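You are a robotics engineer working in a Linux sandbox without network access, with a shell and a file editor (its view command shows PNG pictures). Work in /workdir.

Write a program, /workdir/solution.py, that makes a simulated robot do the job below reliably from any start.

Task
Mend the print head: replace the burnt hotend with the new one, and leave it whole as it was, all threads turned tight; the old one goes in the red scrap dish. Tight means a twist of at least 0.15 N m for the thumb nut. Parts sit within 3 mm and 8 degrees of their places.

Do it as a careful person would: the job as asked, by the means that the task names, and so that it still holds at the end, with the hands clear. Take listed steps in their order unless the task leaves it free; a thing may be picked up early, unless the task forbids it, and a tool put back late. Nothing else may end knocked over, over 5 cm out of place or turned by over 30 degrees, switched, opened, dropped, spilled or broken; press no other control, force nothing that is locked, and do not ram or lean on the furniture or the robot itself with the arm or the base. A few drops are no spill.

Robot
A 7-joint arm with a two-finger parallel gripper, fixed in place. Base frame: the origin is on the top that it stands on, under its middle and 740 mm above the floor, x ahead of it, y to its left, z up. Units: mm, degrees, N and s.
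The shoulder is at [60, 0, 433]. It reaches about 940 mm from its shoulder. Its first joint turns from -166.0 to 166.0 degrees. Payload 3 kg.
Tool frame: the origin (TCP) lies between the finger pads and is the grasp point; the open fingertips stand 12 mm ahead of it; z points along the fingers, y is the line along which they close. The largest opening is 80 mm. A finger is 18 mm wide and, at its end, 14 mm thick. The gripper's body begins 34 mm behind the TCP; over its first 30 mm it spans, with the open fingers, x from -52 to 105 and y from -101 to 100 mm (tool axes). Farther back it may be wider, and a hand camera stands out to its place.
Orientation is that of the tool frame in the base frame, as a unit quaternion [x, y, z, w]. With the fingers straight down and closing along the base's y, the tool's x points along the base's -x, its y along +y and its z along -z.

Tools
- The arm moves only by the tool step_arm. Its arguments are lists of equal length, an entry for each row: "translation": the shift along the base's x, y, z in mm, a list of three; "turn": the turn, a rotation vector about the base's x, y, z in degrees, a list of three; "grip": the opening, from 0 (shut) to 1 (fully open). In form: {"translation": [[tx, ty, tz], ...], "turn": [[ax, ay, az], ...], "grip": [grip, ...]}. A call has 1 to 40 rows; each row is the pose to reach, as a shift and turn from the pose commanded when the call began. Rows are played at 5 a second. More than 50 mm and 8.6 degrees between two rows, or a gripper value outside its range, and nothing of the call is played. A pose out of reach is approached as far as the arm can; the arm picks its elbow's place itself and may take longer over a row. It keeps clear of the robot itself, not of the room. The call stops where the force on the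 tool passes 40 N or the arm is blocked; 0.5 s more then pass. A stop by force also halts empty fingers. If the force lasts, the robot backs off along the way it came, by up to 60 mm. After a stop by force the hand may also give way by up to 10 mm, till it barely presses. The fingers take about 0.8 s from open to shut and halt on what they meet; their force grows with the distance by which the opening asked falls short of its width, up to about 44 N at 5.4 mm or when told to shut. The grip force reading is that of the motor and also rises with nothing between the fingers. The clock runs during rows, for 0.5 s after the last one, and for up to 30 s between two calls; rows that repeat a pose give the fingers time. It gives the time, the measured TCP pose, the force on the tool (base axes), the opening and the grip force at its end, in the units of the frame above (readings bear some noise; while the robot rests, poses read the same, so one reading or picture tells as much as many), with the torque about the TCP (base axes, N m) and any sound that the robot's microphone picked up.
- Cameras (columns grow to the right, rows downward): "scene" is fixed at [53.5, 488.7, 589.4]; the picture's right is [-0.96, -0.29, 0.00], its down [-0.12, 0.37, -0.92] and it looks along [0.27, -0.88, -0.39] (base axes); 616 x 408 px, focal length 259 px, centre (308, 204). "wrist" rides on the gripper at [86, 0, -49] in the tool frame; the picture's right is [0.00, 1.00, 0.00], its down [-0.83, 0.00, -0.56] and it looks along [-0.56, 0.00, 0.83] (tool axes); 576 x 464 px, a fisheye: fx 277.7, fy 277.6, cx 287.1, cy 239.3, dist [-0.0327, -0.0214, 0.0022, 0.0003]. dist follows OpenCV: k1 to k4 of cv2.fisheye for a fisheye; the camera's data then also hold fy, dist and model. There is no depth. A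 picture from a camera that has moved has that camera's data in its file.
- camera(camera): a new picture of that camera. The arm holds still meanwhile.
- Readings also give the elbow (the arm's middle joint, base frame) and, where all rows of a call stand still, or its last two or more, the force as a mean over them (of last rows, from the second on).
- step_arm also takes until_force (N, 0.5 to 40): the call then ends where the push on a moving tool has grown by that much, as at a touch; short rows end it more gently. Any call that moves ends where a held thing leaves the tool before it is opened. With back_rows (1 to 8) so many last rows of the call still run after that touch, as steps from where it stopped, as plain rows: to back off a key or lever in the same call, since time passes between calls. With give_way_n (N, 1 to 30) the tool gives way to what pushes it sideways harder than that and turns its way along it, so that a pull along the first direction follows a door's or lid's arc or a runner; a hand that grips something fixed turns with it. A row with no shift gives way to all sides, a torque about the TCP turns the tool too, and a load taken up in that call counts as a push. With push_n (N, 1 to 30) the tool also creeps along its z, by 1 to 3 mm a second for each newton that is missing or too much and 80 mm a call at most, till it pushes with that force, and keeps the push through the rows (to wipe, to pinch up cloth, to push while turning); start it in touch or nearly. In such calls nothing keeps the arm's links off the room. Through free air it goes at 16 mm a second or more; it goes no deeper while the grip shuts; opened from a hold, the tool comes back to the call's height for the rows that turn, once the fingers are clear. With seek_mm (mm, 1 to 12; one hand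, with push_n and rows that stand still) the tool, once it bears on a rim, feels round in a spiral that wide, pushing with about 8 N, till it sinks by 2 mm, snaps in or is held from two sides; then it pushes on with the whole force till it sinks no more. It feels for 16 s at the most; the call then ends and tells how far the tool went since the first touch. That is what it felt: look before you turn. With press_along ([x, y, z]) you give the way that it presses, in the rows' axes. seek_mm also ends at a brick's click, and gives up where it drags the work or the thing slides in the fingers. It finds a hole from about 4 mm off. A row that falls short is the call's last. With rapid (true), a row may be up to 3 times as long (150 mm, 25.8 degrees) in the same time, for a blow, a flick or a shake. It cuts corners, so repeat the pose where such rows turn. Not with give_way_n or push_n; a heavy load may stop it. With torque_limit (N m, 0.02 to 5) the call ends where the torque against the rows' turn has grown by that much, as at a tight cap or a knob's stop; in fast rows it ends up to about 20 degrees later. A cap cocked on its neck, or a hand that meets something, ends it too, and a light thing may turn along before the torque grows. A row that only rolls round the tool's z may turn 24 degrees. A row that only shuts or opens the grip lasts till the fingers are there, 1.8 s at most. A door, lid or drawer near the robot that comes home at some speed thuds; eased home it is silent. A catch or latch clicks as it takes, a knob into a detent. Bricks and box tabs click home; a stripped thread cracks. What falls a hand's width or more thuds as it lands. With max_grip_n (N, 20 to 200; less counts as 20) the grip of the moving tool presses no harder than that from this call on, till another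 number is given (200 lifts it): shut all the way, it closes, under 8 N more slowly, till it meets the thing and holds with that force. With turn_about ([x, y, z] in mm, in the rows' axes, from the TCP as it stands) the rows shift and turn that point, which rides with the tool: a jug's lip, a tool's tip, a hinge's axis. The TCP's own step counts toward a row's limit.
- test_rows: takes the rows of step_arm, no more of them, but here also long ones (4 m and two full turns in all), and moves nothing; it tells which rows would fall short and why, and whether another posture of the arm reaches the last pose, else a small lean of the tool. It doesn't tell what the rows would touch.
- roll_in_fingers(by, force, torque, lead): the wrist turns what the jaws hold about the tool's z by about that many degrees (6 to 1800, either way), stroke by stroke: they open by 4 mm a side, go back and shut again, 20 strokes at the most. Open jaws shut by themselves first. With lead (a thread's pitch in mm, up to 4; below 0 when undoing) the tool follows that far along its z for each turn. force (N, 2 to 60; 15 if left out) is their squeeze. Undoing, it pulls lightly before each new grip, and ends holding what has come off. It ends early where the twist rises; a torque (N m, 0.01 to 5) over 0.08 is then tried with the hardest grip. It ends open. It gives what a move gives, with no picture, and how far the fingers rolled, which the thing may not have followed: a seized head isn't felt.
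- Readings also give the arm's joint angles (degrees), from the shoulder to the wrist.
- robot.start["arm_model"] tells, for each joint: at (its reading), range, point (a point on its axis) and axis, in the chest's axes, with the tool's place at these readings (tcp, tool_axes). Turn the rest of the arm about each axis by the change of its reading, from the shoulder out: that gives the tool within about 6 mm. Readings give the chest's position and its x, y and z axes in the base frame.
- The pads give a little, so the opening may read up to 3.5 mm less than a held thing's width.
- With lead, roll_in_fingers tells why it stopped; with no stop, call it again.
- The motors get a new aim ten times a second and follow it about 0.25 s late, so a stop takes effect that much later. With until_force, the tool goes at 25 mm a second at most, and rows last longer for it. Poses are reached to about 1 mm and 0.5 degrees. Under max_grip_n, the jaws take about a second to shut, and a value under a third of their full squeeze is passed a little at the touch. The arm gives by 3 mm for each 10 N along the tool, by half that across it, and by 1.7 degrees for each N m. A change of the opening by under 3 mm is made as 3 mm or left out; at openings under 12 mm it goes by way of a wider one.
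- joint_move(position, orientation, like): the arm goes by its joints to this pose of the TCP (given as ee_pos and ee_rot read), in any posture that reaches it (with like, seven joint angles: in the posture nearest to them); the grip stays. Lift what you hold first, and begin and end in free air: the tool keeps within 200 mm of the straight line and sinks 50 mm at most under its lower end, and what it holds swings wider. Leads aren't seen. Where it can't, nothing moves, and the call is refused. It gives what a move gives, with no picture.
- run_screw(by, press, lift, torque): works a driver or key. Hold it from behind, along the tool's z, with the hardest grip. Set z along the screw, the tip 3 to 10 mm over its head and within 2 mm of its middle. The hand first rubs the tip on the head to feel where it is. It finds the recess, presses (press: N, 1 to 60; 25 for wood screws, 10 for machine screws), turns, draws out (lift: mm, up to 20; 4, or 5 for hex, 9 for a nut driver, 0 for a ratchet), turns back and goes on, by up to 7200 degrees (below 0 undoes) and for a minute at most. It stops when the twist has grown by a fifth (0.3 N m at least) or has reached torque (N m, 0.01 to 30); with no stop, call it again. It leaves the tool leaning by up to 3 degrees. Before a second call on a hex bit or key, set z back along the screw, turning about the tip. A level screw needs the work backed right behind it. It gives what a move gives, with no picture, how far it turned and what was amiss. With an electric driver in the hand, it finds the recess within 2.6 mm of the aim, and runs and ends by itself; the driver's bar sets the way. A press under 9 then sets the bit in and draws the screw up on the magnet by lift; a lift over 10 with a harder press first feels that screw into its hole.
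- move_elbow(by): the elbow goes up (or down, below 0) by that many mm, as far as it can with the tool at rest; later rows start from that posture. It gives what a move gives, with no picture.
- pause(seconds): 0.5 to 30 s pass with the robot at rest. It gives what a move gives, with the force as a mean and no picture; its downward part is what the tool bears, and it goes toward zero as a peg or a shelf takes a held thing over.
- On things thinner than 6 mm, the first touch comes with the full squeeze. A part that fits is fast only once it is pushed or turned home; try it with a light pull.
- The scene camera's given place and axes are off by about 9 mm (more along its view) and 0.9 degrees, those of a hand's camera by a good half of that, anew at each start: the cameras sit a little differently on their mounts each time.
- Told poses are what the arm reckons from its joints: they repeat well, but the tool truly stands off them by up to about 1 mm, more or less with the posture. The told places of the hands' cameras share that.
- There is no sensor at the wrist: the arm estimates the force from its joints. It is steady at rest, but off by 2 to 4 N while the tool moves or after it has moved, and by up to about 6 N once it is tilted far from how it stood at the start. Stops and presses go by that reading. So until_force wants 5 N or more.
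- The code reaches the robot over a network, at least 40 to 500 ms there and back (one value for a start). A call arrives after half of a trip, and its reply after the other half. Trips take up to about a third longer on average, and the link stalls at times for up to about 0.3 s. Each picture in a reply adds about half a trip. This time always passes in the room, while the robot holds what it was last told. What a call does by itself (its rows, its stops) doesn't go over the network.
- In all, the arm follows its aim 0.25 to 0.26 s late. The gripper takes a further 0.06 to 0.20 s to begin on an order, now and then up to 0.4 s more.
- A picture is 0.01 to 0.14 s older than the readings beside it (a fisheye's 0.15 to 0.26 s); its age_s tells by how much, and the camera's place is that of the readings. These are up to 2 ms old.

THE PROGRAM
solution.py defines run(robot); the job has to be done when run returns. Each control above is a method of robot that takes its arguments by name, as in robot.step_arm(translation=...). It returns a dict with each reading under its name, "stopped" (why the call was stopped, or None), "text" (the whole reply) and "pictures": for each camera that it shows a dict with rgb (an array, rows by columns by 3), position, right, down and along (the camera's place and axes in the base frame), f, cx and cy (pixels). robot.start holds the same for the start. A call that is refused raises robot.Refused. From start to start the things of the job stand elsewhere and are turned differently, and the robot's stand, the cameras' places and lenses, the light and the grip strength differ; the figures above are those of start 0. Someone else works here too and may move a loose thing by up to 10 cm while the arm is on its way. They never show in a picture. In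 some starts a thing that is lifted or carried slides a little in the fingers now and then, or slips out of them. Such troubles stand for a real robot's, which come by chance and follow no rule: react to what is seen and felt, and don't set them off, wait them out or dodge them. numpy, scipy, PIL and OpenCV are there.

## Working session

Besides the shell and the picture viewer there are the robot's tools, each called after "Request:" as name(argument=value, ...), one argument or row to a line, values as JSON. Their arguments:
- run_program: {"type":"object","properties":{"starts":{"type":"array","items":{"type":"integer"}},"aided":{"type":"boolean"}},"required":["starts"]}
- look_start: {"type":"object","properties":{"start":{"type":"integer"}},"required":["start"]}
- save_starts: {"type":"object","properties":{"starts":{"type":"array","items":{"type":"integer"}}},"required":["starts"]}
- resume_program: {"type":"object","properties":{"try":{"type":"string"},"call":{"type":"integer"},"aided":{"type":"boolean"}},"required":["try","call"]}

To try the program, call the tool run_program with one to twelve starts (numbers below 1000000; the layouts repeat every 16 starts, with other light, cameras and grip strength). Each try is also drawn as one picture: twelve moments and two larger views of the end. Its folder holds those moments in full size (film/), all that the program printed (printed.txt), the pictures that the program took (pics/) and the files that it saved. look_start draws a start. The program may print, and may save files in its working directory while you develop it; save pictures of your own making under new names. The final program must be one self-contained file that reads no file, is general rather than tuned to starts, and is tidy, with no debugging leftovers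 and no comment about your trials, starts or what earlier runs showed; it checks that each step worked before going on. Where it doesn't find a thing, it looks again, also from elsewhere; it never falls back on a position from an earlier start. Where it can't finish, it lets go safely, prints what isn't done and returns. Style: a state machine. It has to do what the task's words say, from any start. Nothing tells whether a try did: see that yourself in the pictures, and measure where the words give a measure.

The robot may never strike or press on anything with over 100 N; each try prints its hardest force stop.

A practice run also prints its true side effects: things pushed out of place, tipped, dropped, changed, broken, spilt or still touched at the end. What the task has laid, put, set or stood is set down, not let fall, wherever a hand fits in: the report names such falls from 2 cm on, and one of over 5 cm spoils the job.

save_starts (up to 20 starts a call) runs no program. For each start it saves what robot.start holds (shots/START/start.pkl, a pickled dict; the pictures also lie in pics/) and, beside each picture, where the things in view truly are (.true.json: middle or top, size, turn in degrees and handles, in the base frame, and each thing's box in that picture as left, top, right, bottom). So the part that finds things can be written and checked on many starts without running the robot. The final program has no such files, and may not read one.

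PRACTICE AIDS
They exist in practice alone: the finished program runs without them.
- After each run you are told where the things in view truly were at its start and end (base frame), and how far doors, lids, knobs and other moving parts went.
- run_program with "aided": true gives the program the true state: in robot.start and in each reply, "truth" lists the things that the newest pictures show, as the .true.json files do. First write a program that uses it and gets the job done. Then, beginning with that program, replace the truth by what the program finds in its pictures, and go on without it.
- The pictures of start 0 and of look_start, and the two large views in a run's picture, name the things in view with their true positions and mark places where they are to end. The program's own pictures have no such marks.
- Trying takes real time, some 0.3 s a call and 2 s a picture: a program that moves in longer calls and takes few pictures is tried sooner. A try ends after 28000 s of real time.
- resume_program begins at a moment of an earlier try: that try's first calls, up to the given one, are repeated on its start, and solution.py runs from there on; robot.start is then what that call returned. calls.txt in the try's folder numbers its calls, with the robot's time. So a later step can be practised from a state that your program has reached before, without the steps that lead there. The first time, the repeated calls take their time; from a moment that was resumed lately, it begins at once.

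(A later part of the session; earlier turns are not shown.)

```bash
cd /workdir/dev; cat p2_vision.py
```

```text
# ---------------------------------------------------------------- pictures

OTHER = 100                 # added to the colour codes of other bodies in a painted picture


def grown(mask, pixels):
    return cv2.dilate(mask.view(np.uint8), np.ones((2 * pixels + 1,) * 2, np.uint8)).view(bool)


def middle_of(mask):
    moments = cv2.moments(mask.view(np.uint8), True)
    return np.array([moments["m10"], moments["m01"]]) / max(moments["m00"], 1)


def blobs(mask, least_area):
    """The largest patches of a mask, with small gaps closed."""
    labels, _ = ndimage.label(~grown(~grown(mask, 2), 2))
    areas = np.bincount(labels.ravel())[1:]
    return [labels == i + 1 for i in np.argsort(-areas)[:8] if areas[i] >= least_area]


class View:
    """A wrist picture, with the pose and the opening of the tool that took it."""

    FIELD = 1.02                    # the lens shows this many radians around its axis
    PALM_X, PALM_Z = 30.0, -31.0    # the edge of the gripper's body that bounds the view

    def __init__(self, picture, tool, opening, mount):
        self.lens = picture
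        self.tool = tool
        self.fingers = (finger_model(round(opening)), tool)
        self.told = np.eye(4)
        self.told[:3] = np.column_stack(
            [picture[key] for key in ("right", "down", "along", "position")])
        self.frame = self.told @ mount
        rgb = picture["rgb"].astype(np.float32)
        self.brightness = np.percentile(rgb.max(2), 70)
        self.image = cv2.GaussianBlur(rgb, (0, 0), 0.6) * np.float32(150 / max(self.brightness, 10))
        self.shape = rgb.shape[:2]

    @property
    def eye(self):
        return self.frame[:3, 3]

    def _bent(self, angle):
        k, square = self.lens["dist"], angle * angle
        return angle * (1 + square * (k[0] + square * (k[1] + square * (k[2] + square * k[3]))))

    def project(self, points):
        x, y, z = np.moveaxis((np.asarray(points, float) - self.eye) @ self.frame[:3, :3], -1, 0)
        radius = np.maximum(np.hypot(x, y), 1e-9)
        scale = self._bent(np.minimum(np.arctan2(radius, z), 1.5)) / radius
        return np.stack([self.lens["cx"] + self.lens["f"] * x * scale,
                         self.lens["cy"] + self.lens["fy"] * y * scale], -1)

    def slopes(self, points):
        """How the points' pixels move with the points."""
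        pixels = self.project(points)
        steps = [self.project(points + 0.01 * axis) - pixels for axis in np.eye(3)]
        return np.stack(steps, -1) * 100

    def rays(self, pixels):
        pixels = np.asarray(pixels, float)
        x = (pixels[..., 0] - self.lens["cx"]) / self.lens["f"]
        y = (pixels[..., 1] - self.lens["cy"]) / self.lens["fy"]
        radius = np.maximum(np.hypot(x, y), 1e-9)
        angles = np.linspace(0, 1.5, 600)
        angle = np.interp(radius, self._bent(angles), angles)
        sine = np.sin(angle)
        local = np.stack([x / radius * sine, y / radius * sine, np.cos(angle)], -1)
        return local @ self.frame[:3, :3].T

    def at_height(self, pixels, height):
        """Where the pixels' rays come down to a level plane."""
        rays = self.rays(pixels)
        return self.eye + rays * (height - self.eye[2]) / np.minimum(rays[..., 2:], -1e-3)

    def in_field(self, points):
        """Which points lie in the picture and not behind the gripper's body."""
        sight = points - self.eye
        sight = sight / np.linalg.norm(sight, axis=-1, keepdims=True)
        pixels = self.project(points)
        eye = carry(inverse(self.tool), self.eye)
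        palm_normal = self.tool[:3, :3] @ (self.PALM_Z - eye[2], 0, eye[0] - self.PALM_X)
        return ((sight @ self.frame[:3, 2] > np.cos(self.FIELD)) & (sight @ palm_normal > 0)
                & (pixels > 3).all(-1) & (pixels < np.array(self.shape[::-1]) - 4).all(-1))

    def hidden(self, points, bodies):
        """Which points lie behind the fingers or behind one of the (model, pose) bodies."""
        return behind(points, self.eye, [self.fingers, *bodies])

    def overlooks(self, points, reach=2.2):
        """Which table points lie within so many camera heights; farther ones show too flat."""
        return np.linalg.norm(points - self.eye, axis=-1) < reach * self.eye[2]

    def shows_well(self, body, others):
        """Whether most of a body is seen, and from well above."""
        points = carry(body[1], body[0].points)
        shown = self.overlooks(points, 1.6) & self.in_field(points) & ~self.hidden(points, others)
        return shown.mean() > 0.6

    def paint(self, bodies, others=()):
        """The colour codes that the bodies should show; the high and near solids come on top."""
        layers = []
        for offset, group in ((0, bodies), (OTHER, others)):
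            for model, frame in group:
                corners = carry(frame, model.corners)
                outlines = np.split((self.project(corners) * 16).astype(np.int32),
                                    model.first_corners[1:])
                low = np.minimum.reduceat(corners, model.first_corners)
                high = np.maximum.reduceat(corners, model.first_corners)
                distances = np.linalg.norm(((low + high) / 2 - self.eye)[:, :2], axis=1)
                ranks = high[:, 2] - distances / 2
                if model is HOTEND:     # its solids stand in a row, however it slopes
                    along = ((low + high) / 2 - self.eye) @ frame[:3, 1]
                    ranks[np.argsort(-np.abs(along))] = np.sort(ranks)
                layers += zip(ranks, [solid.code + offset for solid in model.solids], outlines)
        canvas = np.zeros(self.shape, np.uint8)
        for _, code, outline in sorted(layers, key=lambda layer: layer[0]):
            cv2.fillConvexPoly(canvas, cv2.convexHull(outline), code, shift=4)
        return canvas

    def sample(self, pixels):
        pixels = pixels.astype(np.float32)
        return cv2.remap(self.image, pixels[..., 0], pixels[..., 1], cv2.INTER_CUBIC)

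    def valid(self):
        """The pixels that show the room rather than the hand or the lens's rim."""
        grid = np.dstack(np.meshgrid(np.arange(self.shape[1]), np.arange(self.shape[0])))
        return self.in_field(self.eye + self.rays(grid) * 100) & (self.paint([self.fingers]) == 0)

    def colours(self):
        """Masks of the table and of the parts' colours, judged against the table's hue."""
        logs = cv2.GaussianBlur(np.log(self.image + 3), (0, 0), 1.0)
        red, green, blue = np.moveaxis(logs, -1, 0)
        value = np.exp(logs.max(2))
        warm, sandy = red - green, green - blue
        lit = self.valid & (value > 11)
        brown = lit & (warm > 0.05) & (warm < 0.6) & (sandy > 0.05) & (sandy < 0.75) & (value > 60)
        if brown.sum() > 2000:
            warm, sandy = warm - np.median(warm[brown]), sandy - np.median(sandy[brown])
        else:
            lit &= False
        shade = np.minimum(5 / value, 0.16)     # in the shade, the light comes off the table
        warm -= shade
        rich = warm + sandy > 0.17 + 2.3 * shade
        reddish = warm - 0.2 * sandy > 0.7 * shade
        deep = sandy < 0.18 - 5 / value
        return {
            "table": lit & (np.abs(warm - 0.3 * sandy) < 0.14) & (warm + sandy > -0.46) & ~rich,
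            "red": lit & (warm > 0.05) & (warm - sandy > 0.42) & deep,
            "orange": lit & rich & reddish & ~deep,
            "yellow": lit & (sandy > 0.42) & ~reddish,
            "blue": lit & (warm < -0.2) & (sandy < -0.58),
            "black": self.valid & (value < 63),
        }


def behind(points, eye, bodies):
    """Which points one of the (model, pose) bodies hides from the eye."""
    hidden = np.zeros(len(points), bool)
    for model, frame in bodies:
        back = inverse(frame)
        hidden |= model.hides(carry(back, points), carry(back, eye))
    return hidden


# ---------------------------------------------------------------- fitting models to edges

EDGE_NOISE = 1.0            # pixels; generous, as neighbouring edge points err together


def find_edges(view, points, tangents, reach):
    """Search across projected model edges for edges in the picture.

    Gives each edge's offset in pixels, its weight (0 where none was found), and how the
    offset changes when the point moves.
    """
    slopes = view.slopes(points)
    along = np.einsum("nij,nj->ni", slopes, tangents)
    length = np.linalg.norm(along, axis=1)
    along /= np.maximum(length, 1e-9)[:, None]
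    across = np.column_stack([-along[:, 1], along[:, 0]])
    steps = np.arange(-reach - 1, reach + 1.01, 0.25)
    line = view.project(points)[:, None] + across[:, None] * steps[None, :, None]
    profile = sum(view.sample(line + side * along[:, None]) for side in (-1, 0, 1)) / 3
    contrast = np.linalg.norm(profile[:, 4:] - profile[:, :-4], axis=2)
    before, middle, after = contrast[:, :-2], contrast[:, 1:-1], contrast[:, 2:]
    steps = steps[3:-3]
    merit = ((middle >= before) & (middle > after)) * middle * np.exp(-(steps / reach) ** 2 / 0.72)
    best = np.arange(len(points)), merit.argmax(1)
    bend = np.minimum(before[best] - 2 * middle[best] + after[best], -1e-6)
    offset = steps[best[1]] + 0.125 * (before[best] - after[best]) / bend
    found = (merit[best] > 0) & (middle[best] > 6) & (length > 0.25 * np.median(length))
    weight = found * np.minimum(1, middle[best] / 20)
    return np.where(found, offset, 0), weight, np.einsum("ni,nij->nj", across, slopes)


def match_edges(view, bodies, others, reach):
    """The bodies' edge points that show in a view, with what find_edges gives for them."""
    points, tangents = [], []
    for i, (model, frame) in enumerate(bodies):
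        index = model.edges_seen(carry(inverse(frame), view.eye))
        own = carry(frame, model.points[index])
        shown = view.in_field(own) & ~view.hidden(own, [*bodies[:i], *bodies[i + 1:], *others])
        points.append(own[shown])
        tangents.append(model.tangents[index][shown] @ frame[:3, :3].T)
    points = np.vstack(points)
    if not len(points):
        return points, np.zeros(0), np.zeros(0), points
    return points, *find_edges(view, points, np.vstack(tangents), reach)


def match_patches(view, bodies, reach):
    """Like match_edges, for the middles of the coloured patches: rough, but from afar."""
    painted = view.paint(bodies)
    points, offsets = [], []
    for colour in ("yellow", "blue", "orange"):
        expected = (painted == COLOURS.index(colour)) & view.valid
        seen = view.colours[colour] & grown(expected, reach)
        if expected.sum() > 30 and seen.sum() > 0.25 * expected.sum():
            points.append(view.at_height(middle_of(expected), 68))
            offsets.append(middle_of(seen) - middle_of(expected))
    points = np.reshape(points, (-1, 3))
    return (np.repeat(points, 2, 0), np.ravel(offsets), np.ones(2 * len(points)),
            view.slopes(points).reshape(-1, 3))


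def robust_step(rows, offsets, weights, stiffness, drift, reach):
    """A weighted least squares step that ignores stray edges and respects a prior."""
    step = np.zeros(rows.shape[1])
    for _ in range(6):
        trust = (weights / EDGE_NOISE) ** 2 / (1 + ((offsets - rows @ step) / (reach / 4)) ** 2)
        step = np.linalg.solve(rows.T @ (rows * trust[:, None]) + np.diag(stiffness),
                               rows.T @ (trust * offsets) - stiffness * drift)
    return step


def support_of(rows, offsets, weights, step):
    """The share of a model's visible edges that the picture confirms after a step."""
    confirmed = (weights > 0) * np.exp(-((offsets - rows @ step) / 0.8) ** 2)
    return confirmed.sum() / max(len(rows), 30)


def align(views, model, frame, slack, others, axes=np.eye(3)):
    """Fit a model's pose to the edges in some views; gives the pose and its support.

    The slack tells how far it may shift along the axes and turn about them.
    """
    stiffness, drift = 1 / np.square(slack), np.zeros(6)
    for reach in (4, 3, 2, 1.5, 1.5):
        matches = [match_edges(view, [(model, frame)], others, reach) for view in views]
        points, offsets, weights, slopes = map(np.concatenate, zip(*matches))
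        pivot = carry(frame, model.middle)
        rows = np.hstack([slopes @ axes, np.radians(np.cross(points - pivot, slopes)) @ axes])
        step = robust_step(rows, offsets, weights, stiffness, drift, reach)
        frame = nudged(frame, np.concatenate([axes @ step[:3], axes @ step[3:]]), pivot)
        drift += step
    return frame, support_of(rows, offsets, weights, step)


def whole_head(head):
    """The bodies of the assembled print head."""
    kinds = (HOTEND_KIND, CLAMP_KIND, NUT_KIND, DUCT_KIND)
    return [(CARRIAGE, head)] + [(kind.model, head @ kind.seat) for kind in kinds]


def calibrate(views, head):
    """Fit the whole head's pose and the camera's seat on the hand to several views together.

    Each view may also be a little off in place, as the arm is. Gives the head, the camera's
    true pose in its told one, and the views' edge support.
    """
    count = 12 + 3 * len(views)
    slack = [20, 20, 0.01, 0.01, 0.01, 20] + [5, 5, 5, 0.7, 0.7, 0.7] + [0.15] * (count - 12)
    stiffness, drift, mount = 1 / np.square(slack), np.zeros(count), np.eye(4)
    for reach in (40, 30, 20, 10, 8, 6, 5, 4, 3, 2, 2, 1.5, 1.5):
        blocks = []
        for number, view in enumerate(views):
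            own = slice(12 + 3 * number, 15 + 3 * number)
            view.frame = shifted(view.told @ mount, drift[own])
            points, offsets, weights, slopes = (
                match_patches(view, whole_head(head), reach) if reach > 10
                else match_edges(view, whole_head(head), [], reach))
            rows = np.zeros((len(points), count))
            rows[:, :3], rows[:, own] = slopes, -slopes
            rows[:, 3:6] = np.radians(np.cross(points - head[:3, 3], slopes))
            rows[:, 6:9] = -slopes @ view.frame[:3, :3]
            rows[:, 9:12] = -np.radians(np.cross(points - view.eye, slopes)) @ view.frame[:3, :3]
            blocks.append((rows, offsets, weights))
        step = robust_step(*map(np.concatenate, zip(*blocks)), stiffness, drift, reach)
        head = nudged(head, step[:6], head[:3, 3])
        mount = mount @ pose(*step[6:9], turn=step[9:12])
        drift += step
    for view in views:
        view.frame = view.told @ mount
    return head, mount, [support_of(*part, step) for part in blocks]


# ---------------------------------------------------------------- finding things

def share(mask, region):
    return np.count_nonzero(mask & region) / max(np.count_nonzero(region), 1)


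def spot_head(view):
    """The rough pose of the assembled head, or None. A drawing of it has no table round it."""
    best, best_score = None, 0.4
    for blob in blobs(view.colours["yellow"], 30):
        nut = view.at_height(middle_of(blob), NUT_KIND.seat[2, 3] + NUT.middle[2])
< truncated lines 315-365 >
...= moved, moved_score
    return frame


def nut_doubt(view, nut):
    """How far a view tells that the nut lies the other way round.

    Only its top has a hollow, and the far wall of that shows as a dark arc.
    """
    eye = carry(inverse(nut), view.eye)
    top_shows = bool(eye[2] > NUT.middle[2])
    end = np.array([0, 0, NUT_ENDS[top_shows]])
    if abs(eye[2] - end[2]) < 0.62 * np.linalg.norm(eye - end) or np.linalg.norm(eye) > 260:
        return 0.0
    spokes = end + np.pad(ring(24), ((0, 0), (0, 1)))[:, None] * np.arange(6, 11.1, 0.25)[:, None]
    light = view.sample(view.project(carry(nut, spokes)))[..., :2].sum(2) + 10
    banks = np.minimum(np.maximum.accumulate(light, 1),
                       np.maximum.accumulate(light[:, ::-1], 1)[:, ::-1])
    arc = np.percentile((1 - light / banks).max(1), 80) > 0.055
    return 0.3 * (np.median(light) > 180 and arc != top_shows)


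def clamp_doubt(view, clamp):
    """How far a view tells that the clamp lies the other way up. Its underside is plain."""
    eye = carry(inverse(clamp), view.eye)
    top_shows = eye[2] > 5
    if abs(eye[2] - 5) < 0.4 * np.linalg.norm(eye):
        return 0.0
    strip = np.dstack(np.meshgrid(range(-13, 14), range(-4, 5, 2), [10.1 * top_shows]))
    blue = view.sample(view.project(carry(clamp, strip)))[..., 2]
    light = np.log(np.maximum(blue.mean(0), 0) + 10)
    step = np.abs(light[2:-2] - (light[:-4] + light[4:]) / 2).max()
    return 0.35 * (step < 0.06) if top_shows else 0.15 * (step > 0.09)


def heater_doubt(view, kind, hotend, others):
    """How far the nearest face of the block tells against a kind of hotend in a pose.

    The burnt block is black, apart from its gloss. A block's sides bear the cartridge;
    its top and its bottom are plain.
    """
    faces = [hotend @ pose(*HEATER.middle, turn=(0, roll, 0)) @ pose(z=9.3)
             for roll in (0, 90, 180, 270)]
    eyes = np.array([carry(inverse(face), view.eye) for face in faces])
    nearest = np.argmax(eyes[:, 2])
    grid = np.array(list(itertools.product(np.arange(-7.5, 8), np.arange(-3.5, 4), [1])))
    points = carry(faces[nearest], grid * (1, 1, 0))
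    screens = [(BARREL, hotend)] + [body for body in others if body[0] is not HOTEND]
    shown = view.in_field(points) & ~view.hidden(points, screens)
    if eyes[nearest, 2] < 0.4 * np.linalg.norm(eyes[nearest]) or shown.mean() < 0.7:
        return 0.0
    light = view.sample(view.project(points[shown])[None])[0, :, 1]
    black = np.percentile(light, 25) < 40
    if black or kind is BURNT_KIND:
        return float(black != (kind is BURNT_KIND))
    even = grid[shown] @ np.linalg.lstsq(grid[shown], light, rcond=None)[0]
    mottle = np.std(light - even) / (light.mean() + 10)
    if nearest % 2:
        return np.interp(mottle, (0.02, 0.05), (0.15, 0))
    return np.interp(mottle, (0.05, 0.11), (0, 0.3))


def doubt(view, kind, frame, others):
    """How far the shading in a view speaks against a thing in a pose."""
    if kind.model is HOTEND:
        return heater_doubt(view, kind, frame, others)
    if kind is CLAMP_KIND:
        return clamp_doubt(view, frame)
    return nut_doubt(view, frame) if kind is NUT_KIND else 0.0


def rolled(hotend, roll):
    return hotend @ pose(z=HOTEND_AXIS, turn=(0, roll, 0)) @ pose(z=-HOTEND_AXIS)


def quarter_turns(view, hotend):
    """The other rolls of a hotend in which its block would show much the same in a view."""
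    pixel = view.project(carry(hotend, HEATER.middle))
    for frame in (rolled(hotend, roll) for roll in (90, 180, 270)):
        middle = carry(frame, HEATER.middle)
        yield shifted(frame, view.at_height(pixel, middle[2]) - middle)


def missed_roll(views, hotend, others):
    """How far a hotend's pose has to be rolled about its axis for the block's edges to fit."""
    def support(roll):
        frame = rolled(hotend, roll)
        matches = [match_edges(view, [(HEATER, frame)], [(BARREL, frame), *others], 3)
                   for view in views]
        _, offsets, weights, _ = map(np.concatenate, zip(*matches))
        confirmed = weights * np.exp(-(offsets / 1.4) ** 2)
        return confirmed.sum() / max(len(offsets), 20) + 0.06 * (roll == 0)

    return max(range(0, 360, 4), key=support)


@dataclass
class Sighting:
    """A pose in which a thing was seen, and how well its edges and colours bear that out."""

    frame: np.ndarray
    support: float
    agreement: float

    @property
    def merit(self):
        return self.support + self.agreement

    @property
    def fits(self):
        """Whether the pose is to be trusted, if the thing is known to be there."""
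        return self.merit > 0.85

    @property
    def sure(self):
        """Whether it is the thing indeed."""
        return self.fits and (self.agreement > 0.45 or self.support > 0.6)


def best_fit(views, kind, starts, slack, others, axes=np.eye(3)):
    """The best of the edge fits from several first guesses, and from poses that look alike.

    All else being equal, a thing is taken to be upright.
    """
    def fit(guess):
        frame, support = align(views, kind.model, guess, slack, others, axes)
        doubts = [doubt(view, kind, frame, others) for view in views]
        return Sighting(frame, support, agreement(views, kind, frame, others) - max(doubts))

    best = max(map(fit, starts),
               key=lambda sighting: sighting.merit + 0.1 * (lean(sighting.frame) < 30))
    for _ in range(3):
        guesses = [best.frame @ change for change in kind.lookalikes if slack != FIRM or kind.round]
        if kind is HOTEND_KIND:
            guesses += quarter_turns(views[-1], best.frame)
        rivals = [rival for rival in map(fit, guesses) if rival.merit > best.merit + (
            0.01 if gap_between(rival.frame, best.frame)[1] < 45 else 0.1)]
        if not rivals:
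            break
        best = max(rivals, key=lambda sighting: sighting.merit)
    for _ in range(2 if kind is HOTEND_KIND and best.merit > 0.5 else 0):
        roll = missed_roll(views, best.frame, others)
        if not roll:
            break
        best = fit(rolled(best.frame, roll))
    return best


def likelier(plain, unusual, margin=0.12):
    """Of two sightings or Nones, the plain one, unless the other fits better by a margin."""
    return unusual if plain is None or unusual and unusual.merit > plain.merit + margin else plain


LEVEL = (5, 5, 0.3, 0.05, 0.05, 10)     # the slack of a thing that lies on a known surface
LOOSE = (4, 4, 4, 8, 8, 8)              # of a thing that may lie any way
FIRM = (1, 1, 0.4, 0.3, 0.3, 0.5)       # of a thing that sits as expected, in the tool's axes
SLID = (3, 1, 3, 1, 8, 1.5)             # of a thing that has slid between the fingers


def fit_near(views, kind, expected, others, slack):
    """The sighting of a thing that should have an expected pose, but may have left it."""
    axes = views[0].tool[:3, :3]
    firm = best_fit(views, kind, [expected], FIRM, others, axes)
    steps = 0.6 * np.where(np.greater(slack, 2), slack, 0)
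    rough = climb(views, kind, expected, steps, others, axes)
    moved = best_fit(views, kind, [expected, rough], slack, others, axes)
    LOG.note("firm", LOG.rel(expected, firm.frame), firm.support, firm.agreement, "moved", LOG.rel(expected, moved.frame), moved.support, moved.agreement)  # dev
    return likelier(firm, moved)


def is_bare(view, place, bodies):
    """Whether a view shows nothing but table round a place, as far as the bodies let it."""
    points = place + np.vstack([np.column_stack([radius * ring(24), np.zeros(24)])
                                for radius in (8, 16, 24, 32, 40, 48)])
    points = points[view.in_field(points) & ~view.hidden(points, bodies)]
    column, row = np.round(view.project(points)).astype(int).T
    return len(points) > 50 and view.colours["table"][row, column].mean() > 0.93


def has_left(view, body, others):
    """The share of a body's outline in which a view shows the table instead."""
    painted = view.paint([body], others)
    outline = (painted > 0) & (painted < OTHER) & view.valid
    return share(view.colours["table"], outline) if view.shows_well(body, others) else 0.0


def blocks_in_dish(view, dish, burnt):
    """The patches on the dish's red floor that may be a hotend's block, a burnt or a new one."""
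    floor = (view.paint([(DISH_INSIDE, dish)]) > 0) & view.valid
    scale = view.lens["f"] / np.linalg.norm(view.eye - dish[:3, 3])
    plain = ~view.colours["red"] & ~view.colours["orange"] & (view.colours["black"] == burnt)
    return blobs(floor & plain, 70 * scale ** 2)


def patches_of(view, kind, others, ground):
    """The patches of a kind's colour on the ground.

    Left out are those that a known body accounts for, and drawings, with no table round them.
    """
    painted = view.paint(others)
    taken = grown(painted == COLOURS.index(kind.colour), 4)
    setting = view.colours["table"] | (painted > 0)
    return [blob for blob in blobs(view.colours[kind.colour] & ~taken, 40)
            if ground.is_open(view, view.at_height(middle_of(blob), 20))
            and share(setting, grown(blob, 12) & ~grown(blob, 4) & view.valid) > 0.3]


def spot_lying(views, kind, others, ground):
    """The best sighting of a thing at rest on the table, or None; the last view leads."""
    view, guesses = views[-1], collections.defaultdict(list)
    for blob, rest in itertools.product(patches_of(view, kind, others, ground), kind.rests):
        height = carry(kind.lying(0, 0, 0, rest), kind.model.middle)[2]
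        place = view.at_height(middle_of(blob), height)
        scale = view.lens["f"] * kind.model.radius / np.linalg.norm(place - view.eye)
        if not 0.15 < np.count_nonzero(blob) / scale ** 2 < 4:
            continue
        for yaw in range(0, 360 if rest[0] % 180 or rest[1] else 360 // kind.symmetry, 15):
            frame = kind.lying(*place[:2], yaw, rest)
            own = view.paint([(kind.model, frame)], others) == COLOURS.index(kind.colour)
            if (own & view.valid).any():
                frame = shifted(frame, place - view.at_height(middle_of(own & view.valid), height))
            guesses[rest].append((agreement([view], kind, frame, others), frame))
    leaders = [guess for group in guesses.values()
               for guess in sorted(group, key=lambda guess: -guess[0])[:3]]
    least = max([0.25] + [0.7 * score for score, _ in leaders])
    starts = [climb(views, kind, frame, (3, 3, 0, 0, 0, 6), others)
              for score, frame in leaders if score > least]
    return best_fit(views, kind, starts, LEVEL, others) if starts else None


def spot_in_dish(views, kind, dish, others):
    """The best sighting of a hotend in the dish, red on red, or None; the last view leads."""
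    places = [views[-1].at_height(middle_of(blob), DISH_FLOOR + HOTEND_AXIS)
              for blob in blocks_in_dish(views[-1], dish, kind is BURNT_KIND)[:2]]
    starts = [pose(*place[:2], DISH_FLOOR, yaw) @ pose(y=-HEATER_Y)
              for place in places for yaw in range(0, 360, 8)]
    return best_fit(views, kind, starts, LOOSE, others) if starts else None


def spot_askew(views, kind, others, ground):
    """The best sighting of a thing in any pose, where its patches in two views meet; or None."""
    eyes = np.array([view.eye for view in views])
    sights = [[view.rays(middle_of(blob)) for blob in patches_of(view, kind, others, ground)[:3]]
              for view in views]
    places = []
    for rays in map(np.array, itertools.product(*sights)):
        lengths = np.linalg.lstsq(rays.T * (1, -1), eyes[1] - eyes[0], rcond=None)[0]
        ends = eyes + rays * lengths[:, None]
        if (np.linalg.norm(ends[0] - ends[1]) < 14 and -10 < ends[:, 2].mean() < 105
                and max(lengths) < 450):
            places.append(ends.mean(0))
    tilts = [(0, 0, 0), (180, 0, 0)]
    tilts += [(*(angle * axis), 0) for angle in (45, 90, 135) for axis in ring(8)
              if bearing(axis) % 360 < 360 / kind.symmetry - 1]
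    guesses = [pose(*place, yaw) @ pose(turn=tilt) @ pose(*-kind.model.middle)
               for place in places[:2] for tilt in tilts for yaw in range(0, 360, 30)]
    for keep, steps in ((10, (4, 4, 4, 12, 12, 12)), (4, (2, 2, 2, 6, 6, 6))):
        guesses.sort(key=lambda frame: -agreement(views, kind, frame, others))
        guesses = [climb(views, kind, frame, steps, others) for frame in guesses[:keep]]
    return best_fit(views, kind, guesses, LOOSE, others) if guesses else None


class Ground:
    """A map of the table: where it is bare, and where something unknown stands on it."""

    CELL = 5.0
    HALF = 110
    RADIUS = 540.0          # things are looked for this far round its centre

    def __init__(self, centre):
        self.centre = centre
        self.corner = centre[:2] - self.HALF * self.CELL
        cells = np.dstack(np.mgrid[:2 * self.HALF, :2 * self.HALF]) * self.CELL + self.corner
        self.points = np.dstack([cells, np.zeros(cells.shape[:2])])
        self.votes = np.zeros(cells.shape[:2], int)
        self.to_foreign = self.to_rim = np.zeros(cells.shape[:2])

    def add(self, view, bodies):
        shown = view.in_field(self.points) & view.overlooks(self.points)
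        column, row = np.round(view.project(self.points[shown])).astype(int).T
        table = view.colours["table"]
        known = grown((view.paint([], bodies) > 0) | view.colours["red"], 8)
        self.votes[shown] += (~grown(~table, 1))[row, column]
        self.votes[shown] -= 2 * (view.valid & ~table & ~known)[row, column]
        foreign = ndimage.binary_opening(self.votes < 0, np.ones((6, 6)))
        self.to_foreign = self._distance_to(self._distance_to(foreign) <= 60) + 60
        self.to_rim = self._distance_to(~ndimage.binary_closing(self.votes > 0))

    def _distance_to(self, mask):
        """Each cell's distance to a mask, negative inside it."""
        if not mask.any():
            return np.full(mask.shape, self.HALF * self.CELL)
        return self.CELL * (ndimage.distance_transform_edt(~mask)
                            - ndimage.distance_transform_edt(mask))

    def _read(self, field, points):
        cells = (np.atleast_2d(points)[:, :2] - self.corner) / self.CELL
        return ndimage.map_coordinates(field, cells.T, order=1, mode="nearest")

    def room(self, point):
        """How far the bare table reaches round a point."""
        return self._read(self.to_rim, point)[0]

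    def gap(self, points):
        """The points' least distance to the unknown things, which are low or lean away."""
        overhang = 0.52 * np.maximum(points[:, 2] - 5, 0)
        return np.min(self._read(self.to_foreign, points) + overhang)

    def is_open(self, view, place):
        """Whether a view overlooks a place within the map, and not through an unknown thing."""
        return (np.linalg.norm(place - self.centre) < self.RADIUS and view.overlooks(place)
                and self.gap(np.linspace(view.eye, place, 30)) > -20)
```

```bash
cd /workdir/dev; sed -n 1,470p p4_job.py
```

```text
# ---------------------------------------------------------------- planning grips

TILTS = range(-49, 50, 7)
EASY_TILTS = [(tilt, hand_down(0, 0, 0, 0) @ pose(turn=(0, tilt, 0))) for tilt in (-21, 0, 21, 42)]


def cheapest(options, extra_cost, feasible):
    """The best feasible one of some (cost, option) pairs; the extra cost is slow to work out."""
    best, least = None, np.inf
    for cost, option in sorted(options, key=lambda pair: pair[0]):
        if cost >= least:
            break
        cost += extra_cost(option)
        if cost < least and feasible(option):
            best, least = option, cost
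    return best


@dataclass
class Grip:
    """A pose of the tool on a thing, with the thing's width there and the opening beforehand."""

    tool: np.ndarray
    width: float
    opening: float


def pinches_at(point, across, width):
    """(cost, pose) pairs of the tool near a point, closing along a direction if that is level."""
    if abs(across[2]) > 0.45:
        return
    ahead = (across[2] * across - Z_AXIS) / np.sqrt(1 - across[2] ** 2)
    offsets = (0, -2), (0, -6), (4, -3), (-4, -3)
    for side, tilt, (x, z) in itertools.product((1, -1), TILTS, offsets):
        tool = pose(*point)
        tool[:3, :3] = np.column_stack([np.cross(side * across, ahead), side * across, ahead])
        tool = tool @ pose(turn=(0, tilt, 0)) @ pose(x, 0, z)
        tool = raised(tool, max(0, 2.1 - lowest(finger_model(width + 16), tool)))
        aside, _, depth = carry(inverse(tool), point)
        if abs(aside) < 7 and depth < 9.5:
            yield depth / 20 + abs(aside) / 8 + abs(tilt) / 100, tool


def grips_on(kind, frame):
    """The ways to take a thing as it lies, as (cost, grip) pairs.

    The usual grip is the cheapest; then come those from which it is most easily stood upright.
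    """
    for twin in range(kind.symmetry):
        own = frame @ pose(yaw=360 * twin / kind.symmetry)
        tools = []
        if lean(own) < 25:
            tools.append((2.5 * (twin > 0 and not kind.round), own @ kind.grip, kind.width))
        for rank, (point, direction, width) in enumerate(kind.pinches):
            for cost, tool in pinches_at(carry(own, point), own[:3, :3] @ direction, width):
                hold = inverse(tool) @ own
                outcome = min(kind.awkwardness(hand @ hold) + abs(tilt) / 2
                              for tilt, hand in EASY_TILTS)
                tools.append((3 + cost + rank / 10 + outcome / 15, tool, width))
        for cost, tool, width in tools:
            yield cost, Grip(tool, width, min(width + 16, Arm.SPAN))
            yield cost + 0.6, Grip(tool, width, width + 8)


def pushes_on(model, frame, way):
    """Poses of the shut fingers just behind a thing, to push it along a way: (cost, pose) pairs."""
    points, middle = carry(frame, model.points), carry(frame, model.middle)
    across = np.cross(Z_AXIS, way)
    for yaw, tilt, aside, height in itertools.product(
            range(0, 360, 45), (0, -20, 20, -40, 40), (0, -7, 7, -14, 14), (4, 10)):
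        tool = hand_down(*(middle + aside * across), bearing(way) + yaw) @ pose(turn=(0, tilt, 0))
        tool = raised(tool, lowest(model, frame) + height - lowest(finger_model(0), tool))
        tips = carry(tool, finger_model(0).points)
        tips = tips[tips[:, 2] < points[:, 2].max() + 3]
        yield ((yaw % 90 + abs(tilt)) / 50 + abs(aside) / 7 + height / 10,
               shifted(tool, ((points @ way).min() - (tips @ way).max() - 3) * way))


def spiral(pitch, count):
    """Level shifts on a triangular grid, the shortest first."""
    shifts = [pitch * np.array([a + b / 2, b * 0.866, 0])
              for a, b in itertools.product(range(-3, 4), repeat=2)]
    shifts.sort(key=lambda shift: (round(np.linalg.norm(shift), 2), bearing(shift)))
    return shifts[:count]


# ---------------------------------------------------------------- the job

class State(enum.Enum):
    """The job's states. Each is a method of Job that gives the next state."""

    FIND_HEAD = "find_head"
    MEASURE_HEAD = "measure_head"
    SURVEY = "survey"
    CHOOSE = "choose"
    LOCATE = "locate"
    TAKE_OFF = "take_off"
    PICK_UP = "pick_up"
    MAKE_ROOM = "make_room"
    SHOVE = "shove"
    LIFT = "lift"
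    PARK = "park"
    DISCARD = "discard"
    INSERT = "insert"
    TIGHTEN = "tighten"
    VERIFY = "verify"
    INSPECT = "inspect"
    RECOVER = "recover"
    GIVE_UP = "give_up"
    END = None


class Place(enum.Enum):
    SEAT = "on its seat"
    TABLE = "on the table"
    ASKEW = "lying on something else"
    HAND = "in the hand"
    UNKNOWN = "not seen in its place"
    DISH = "in the scrap dish"


@dataclass(eq=False)
class Thing:
    """What is known of one thing at present."""

    name: str
    kind: Kind
    place: Place
    frame: np.ndarray = None        # its pose when last seen
    seat: np.ndarray = None         # its pose on the head, as seen from its grip

    @property
    def body(self):
        return self.kind.model, self.frame


class Job:
    """Strips the head down to the hotend, swaps that, and builds the head up again."""

    HEAD_TOP = 88.0
    LOOSE_TOP = 42.0        # no loose thing on the table stands higher
    CRUISE = 130.0          # the empty hand travels at this height
    HIGH = 340.0            # at this height the hand clears all that is on the table
    HOVER = 50.0            # from this far back the hand looks at what it is about to take
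    NUT_HEIGHT = 92.0       # the TCP turns the nut here, with the fingertips clear of the clamp
    PITCH = 0.8             # of the nut's thread
    PATIENCE = 12           # how often the work on one part may go wrong

    def __init__(self, robot):
        self.arm = Arm(robot)
        self.old = Thing("burnt hotend", BURNT_KIND, Place.SEAT)
        self.new = Thing("new hotend", HOTEND_KIND, Place.TABLE)
        self.clamp = Thing("clamp", CLAMP_KIND, Place.SEAT)
        self.nut = Thing("thumb nut", NUT_KIND, Place.SEAT)
        self.duct = Thing("fan duct", DUCT_KIND, Place.SEAT)
        self.dish = Thing("scrap dish", DISH_KIND, Place.TABLE)
        self.stack = [self.new, self.clamp, self.nut, self.duct]
        self.head = self.ground = None
        self.views = []
        self.part = None            # the part in work
        self.purpose = None         # the state in which it is to be put down
        self.hold = None            # its pose in the tool's axes, while it is held
        self.failed = None          # the state that went wrong last
        self.vain = []              # poses of the tool that have been tried on it in vain
        self.laid = False           # whether the burnt hotend has been set down in the dish
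        self.setbacks = collections.Counter()
        self.faults = Trouble, robot.Refused, ValueError, cv2.error     # the last two from fits

    def run(self):
        state = State.FIND_HEAD
        while state is not State.END:
            LOG.state(self, state)  # dev
            try:
                state = getattr(self, state.value)()
            except self.faults as trouble:
                print(f"{self.part.name if self.part else 'print head'}, {state.value}: {trouble}")
                self.failed = state
                self.setbacks[self.part] += 4 if isinstance(trouble, Lost) else 1
                state = State.RECOVER if self.setbacks[self.part] < self.PATIENCE else State.GIVE_UP
                state = LOG.trouble(self, state)  # dev

    # -------- getting about

    def bodies(self, *without):
        """The (model, pose) pairs of all that is known."""
        if self.hold is not None:
            self.part.frame = self.arm.tool @ self.hold
        things = [thing for thing in (self.old, self.dish, *self.stack) if thing not in without
                  and thing.frame is not None and thing.place is not Place.UNKNOWN]
        return [(CARRIAGE, self.head), (UNDERSIDE, self.head)] + [thing.body for thing in things]

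    def loose_things(self):
        """The things that lie about, other than the part in work."""
        return [thing for thing in (self.dish, self.old, *self.stack)
                if thing is not self.part and thing.frame is not None
                and thing.place in (Place.TABLE, Place.ASKEW)]

    def over_head(self, x, y, z, yaw):
        return self.head @ hand_down(x, y, z, yaw)

    def clearance(self, tool, opening, bodies):
        """The least room round the hand, less what its bulkier parts should keep to spare."""
        gaps = []
        palm_spare = 3 if self.setbacks[self.part] < 2 else 1.5
        for model, spare in ((finger_model(round(opening)), 0), (PALM, palm_spare)):
            points = carry(tool, model.points)
            gaps += [points[:, 2].min() - spare if spare or points[:, 2].min() < 2 else np.inf,
                     self.ground.gap(points) - 3 * spare]
            gaps += [gap_of_bodies((model, tool), body) - spare for body in bodies]
        return min(gaps)

    def crowding(self, tools, opening, bodies):
        """A cost for the hand's nearness to other things in some poses; inf if it would touch."""
        cost = 0.0
        for tool in tools:
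            gap = self.clearance(tool, opening, bodies)
            if gap < 1:
                return np.inf
            cost = max(cost, 0.3 * (6 - gap))
        return cost

    def effort(self, tool):
        """A cost for going to a pose and being there."""
        arm = self.arm
        tries = sum(distance < 10 and angle < 25
                    for distance, angle in (gap_between(tool, vain) for vain in self.vain))
        return arm.strain(tool) + abs(arm.roll_for(tool) - arm.roll_for(arm.tool)) / 300 + 4 * tries

    def within_reach(self, *tools):
        """Whether the arm can come down to the first pose, and go on to the others."""
        hover = tools[0] @ pose(z=-self.HOVER)
        return self.arm.reaches([lifted_to(hover, self.CRUISE), hover, *tools])

    def aloft(self, tool):
        """A pose, lifted as travel needs. A part is carried low, where a slip does least harm."""
        height = self.CRUISE
        if self.hold is not None:
            corners = np.vstack([carry(frame, model.corners)
                                 for model, frame in self.bodies(self.part)])
            beyond = np.maximum(np.linalg.norm(corners[:, :2] - tool[:2, 3], axis=1) - 55, 0)
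            bottom = min(lowest(self.part.kind.model, tool @ self.hold),
                         lowest(finger_model(40), tool))
            height = tool[2, 3] - bottom + max(self.LOOSE_TOP, *(corners[:, 2] - beyond)) + 12
        return lifted_to(tool, max(height, tool[2, 3] - lowest(PALM, tool) + self.HEAD_TOP + 12))

    def go(self, goal):
        """Go up, across and down to a pose; where room is short, turn in front of the head."""
        arm = self.arm

        def across(start, end):
            return [self.aloft(tool) for tool in arm.route(start, end)]

        start, end = self.aloft(arm.aim), self.aloft(goal)
        if max(gap_between(start, end)) > 8:
            stops = [end]
            if self.ground:
                gaps = [self.ground.gap(carry(tool, PALM.corners))
                        for tool in [start] + across(start, end)]
                if min(gaps) < min(15, gaps[0] - 2, gaps[-1] - 2):
                    front = carry(self.head, (0, -60, max(start[2, 3], end[2, 3])))
                    stops[:0] = [self.aloft(shifted(tool, front - tool[:3, 3]))
                                 for tool in (start, end)]
            if start[2, 3] > arm.aim[2, 3] + 2:
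                arm.travel(arm.route(arm.aim, start))
            for stop in stops:
                arm.travel(across(arm.aim, stop))
        if max(gap_between(arm.aim, goal)) > 1:
            arm.travel(arm.route(arm.aim, goal), until_force=15)

    def look_from(self, tool):
        self.go(tool)
        return self.arm.look()

    def look_down_at(self, place, tool, height):
        """Look past the held part at a place: with the fingers plumb, or else from over a pose."""
        plumb = self.aloft(hand_down(*place[:2], height, tilt_and_yaw(tool)[1]) @ pose(x=-25))
        if self.arm.reaches([plumb]):
            return self.look_from(plumb)
        return self.look_from(self.aloft(lifted_to(tool, height)))

    def viewpoints(self, point, height, without):
        """Poses from which the hand can look at a point, the best first, from various sides."""
        bodies = self.bodies(without)
        targets = point + np.column_stack([25 * ring(8), np.zeros(8)])
        options = []
        for yaw, ahead in itertools.product(range(0, 360, 30), (20, 70)):
            tool = shifted(pose(yaw=yaw) @ hand_down(ahead, 0, height, 0), (*point[:2], 0))
            hidden = behind(targets, carry(tool, self.arm.lens), bodies).mean()
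            if self.ground.gap(carry(tool, PALM.corners)) > 15:
                options.append((self.effort(tool) + 4 * hidden + ahead / 300, tool))
        while (best := cheapest(options, lambda tool: 0, self.within_reach)) is not None:
            yield best
            options = [option for option in options if gap_between(option[1], best)[1] > 70]

    # -------- finding things

    def sight(self, thing, views, by_chance=False):
        """Look for a thing in one or two views, and note its pose if it is plainly there.

        A view that was not taken for the purpose has to show it well.
        """
        kind, others = thing.kind, self.bodies(thing)
        lying, askew = spot_lying(views, kind, others, self.ground), None
        if thing.place is Place.TABLE and thing.frame is not None:
            starts = [kind.settled(thing.frame)]
            if lying:
                shift = carry(lying.frame, kind.model.middle) - carry(starts[0], kind.model.middle)
                starts.append(shifted(starts[0], shift * (1, 1, 0)))
            stayed = best_fit(views, kind, starts, LEVEL, others)
            near = lying and max(kind.misfit(lying.frame, stayed.frame)) < 8
            lying = likelier(stayed, lying, 0 if near else 0.12)
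        if len(views) > 1 and thing is not self.dish:
            askew = spot_askew(views, kind, others, self.ground)
            seat = self.head @ kind.seat
            if thing.frame is not None and gap_between(thing.frame, seat)[0] < 50:
                askew = likelier(askew, fit_near(views, kind, seat, others, LOOSE), -0.05)
        elif thing.place is Place.ASKEW:
            askew = fit_near(views, kind, thing.frame, others, LOOSE)
        sighting = likelier(lying, askew)
        maybe_in_dish = thing is self.old or thing is self.new and self.setbacks[thing]
        if maybe_in_dish and self.dish.frame is not None and not (sighting and sighting.sure):
            sighting = askew = spot_in_dish(views, kind, self.dish.frame, others)
        LOG.sighting(thing, lying, askew, sighting)  # dev
        if not (sighting and sighting.sure):
            return False
        if by_chance and not views[-1].shows_well((kind.model, sighting.frame), others):
            return False
        thing.place = Place.TABLE if sighting is lying else Place.ASKEW
        thing.frame = (sighting.frame if thing.frame is None
                       else kind.twin_nearest(sighting.frame, thing.frame))
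        return True

    def review(self, view, besides=None):
        """Look again for the loose things that seem to have moved, as a view shows them."""
        for thing in self.loose_things():
            left = has_left(view, thing.body, self.bodies(thing))
            strays = patches_of(view, thing.kind, self.bodies(), self.ground)
            if thing is not besides and (left > 0.15 or strays):
                if not self.sight(thing, [view], by_chance=True) and left > 0.5:
                    thing.place = Place.UNKNOWN
                LOG.note("reviewed", thing.name, left, thing.place.name)  # dev
        return view

    def search(self, thing):
        """Find a thing: near its last place, and failing that all round the head."""
        looks = []
        if thing.frame is not None:
            middle = carry(thing.frame, thing.kind.model.middle)
            looks += [(middle, 170 if thing is self.dish else self.CRUISE), (middle, 240)]
        looks += [(carry(self.head, (x, y, 10)), 240) for x, y in (
            (0, 90), (-200, 40), (200, 40), (0, -170), (-220, -170), (220, -170),
            (0, -330), (-380, 0), (380, 0), (300, -320))]
        for point, height in looks:
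            views, sides = [], 3 if height < 240 else 2
            for tool in itertools.islice(self.viewpoints(point, height, thing), sides):
                views = views[-1:] + [self.review(self.look_from(tool), thing)]
                enough = len(views) > 1 or thing.place is not Place.UNKNOWN
                if enough and self.sight(thing, views):
                    if self.hold is None:
                        self.ground.add(views[-1], self.bodies())
                    return views[-1]
        raise Lost(f"the {thing.name} is not to be seen")

    def note_hold(self, view):
        """Note how the part sits in the fingers by now; tells whether that shows plainly."""
        expected = view.tool @ self.hold
        sighting = fit_near([view], self.part.kind, expected, self.bodies(self.part), SLID)
        LOG.held(self, view, sighting)  # dev
        if sighting.fits:
            self.hold = inverse(view.tool) @ sighting.frame
        return sighting.fits

    # -------- states: taking stock

    def find_head(self):
        """Look over the table from high up, sweeping outward from where the hand is."""
        arm = self.arm
        arm.move(lifted_to(arm.aim, self.HIGH))
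        arm.open()
        first = np.clip(arm.bearing_of(arm.tool), -60, 60)
        posts = [pose(*arm.shoulder[:2], 0, first + turn) @ hand_down(370, 0, self.HIGH, 0)
                 for turn in (0, 50, 100, 50, 0, -50, -100) if abs(first + turn) <= 130]
        if abs(arm.joints[2]) > 45:
            arm.move(lifted_to(arm.aim, self.HIGH + 80))
            arm.untwist(raised(posts[0], 80))
        for post in posts:
            view = self.look_from(post)
            self.head = spot_head(view)
            if self.head is not None:
                return State.MEASURE_HEAD
        raise Lost("it is not to be seen" if view.brightness > 10 else "the pictures are black")

    def measure_head(self):
        """Fit the head, and the camera's seat on the hand, to pictures from five sides."""
        views = [self.look_from(self.over_head(0, -70, 260, 90))]
        self.head = spot_head(views[0])
        if self.head is None:
            raise Trouble("it is not where it seemed to be")
        for place in ((0, -10, 180, 90), (15, -5, 118, 20), (0, 10, 118, 90), (-15, -5, 118, 160)):
            views.append(self.look_from(self.over_head(*place)))
        self.head, self.arm.mount, supports = calibrate(views, self.head)
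        LOG.head(self, supports)  # dev
        if np.mean(supports) < 0.35:
            raise Trouble("its pictures do not agree with each other")
        for thing in (self.old, self.clamp, self.nut, self.duct):
            thing.frame = self.head @ thing.kind.seat
        self.views, self.ground = views, Ground(self.head[:3, 3])
        return State.SURVEY

    def survey(self):
        """Map the table, and make sure that the dish and the new hotend are there."""
        self.views.append(self.look_from(self.over_head(0, -190, 260, 90)))
        missing = [thing for thing in (self.dish, self.new)
                   if not any(self.sight(thing, [view]) for view in self.views)]
        for view in self.views:
            self.ground.add(view, self.bodies())
        for thing in missing:
            self.search(thing)
        return State.CHOOSE

    def choose(self):
        """Pick the next part to move: first what is in the way, then the lowest one missing."""
        for self.part in (self.old, *self.stack):
            if self.part.place is Place.UNKNOWN:
                return State.LOCATE
        missing = [part for part in self.stack if part.place is not Place.SEAT]
        if not missing and self.old.place is Place.DISH:
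            self.part = None
            return State.INSPECT
        covering = self.stack[self.stack.index(missing[0]) + 1:] if missing else []
        in_the_way = [part for part in covering if part.place is not Place.TABLE]
        in_the_way.sort(key=lambda part: part.place is Place.ASKEW)
        if in_the_way:
            self.part, self.purpose = in_the_way[-1], State.PARK
        elif self.old.place is not Place.DISH:
            self.part, self.purpose = self.old, State.DISCARD
        else:
            self.part, self.purpose = missing[0], State.INSERT
        offset = inverse(self.head @ self.part.kind.seat) @ self.part.frame
        on_stud = self.part is self.nut and np.hypot(*offset[:2, 3]) < 3 and offset[2, 3] < 8
        return State.TAKE_OFF if self.part.place is Place.SEAT or on_stud else State.PICK_UP

    def scrap_is_in_dish(self):
        return bool(blocks_in_dish(self.search(self.dish), self.dish.frame, burnt=True))

    def locate(self):
        """Find out where a part has got to. One that has fallen into the dish is laid anew."""
        self.arm.open()
        if (self.part is self.old and (self.laid or self.setbacks[self.old] > self.PATIENCE / 2)
                and self.scrap_is_in_dish()):
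            self.old.place = Place.DISH
        else:
            self.search(self.part)
        return State.CHOOSE

    # -------- states: taking a part

    def reach_for(self, grip):
        """From the hovering pose, feel the open fingers down to a grip."""
        self.arm.open(grip.opening)
        if self.arm.touches(grip.tool, 9, step=5):
            raise Trouble("the fingers have met something on their way")

    def take_off(self):
        """Take hold of a part on its seat, and note just how it sits."""
        arm, part, kind = self.arm, self.part, self.part.kind
        part.frame = self.head @ kind.seat
        tool = part.frame @ kind.grip
```

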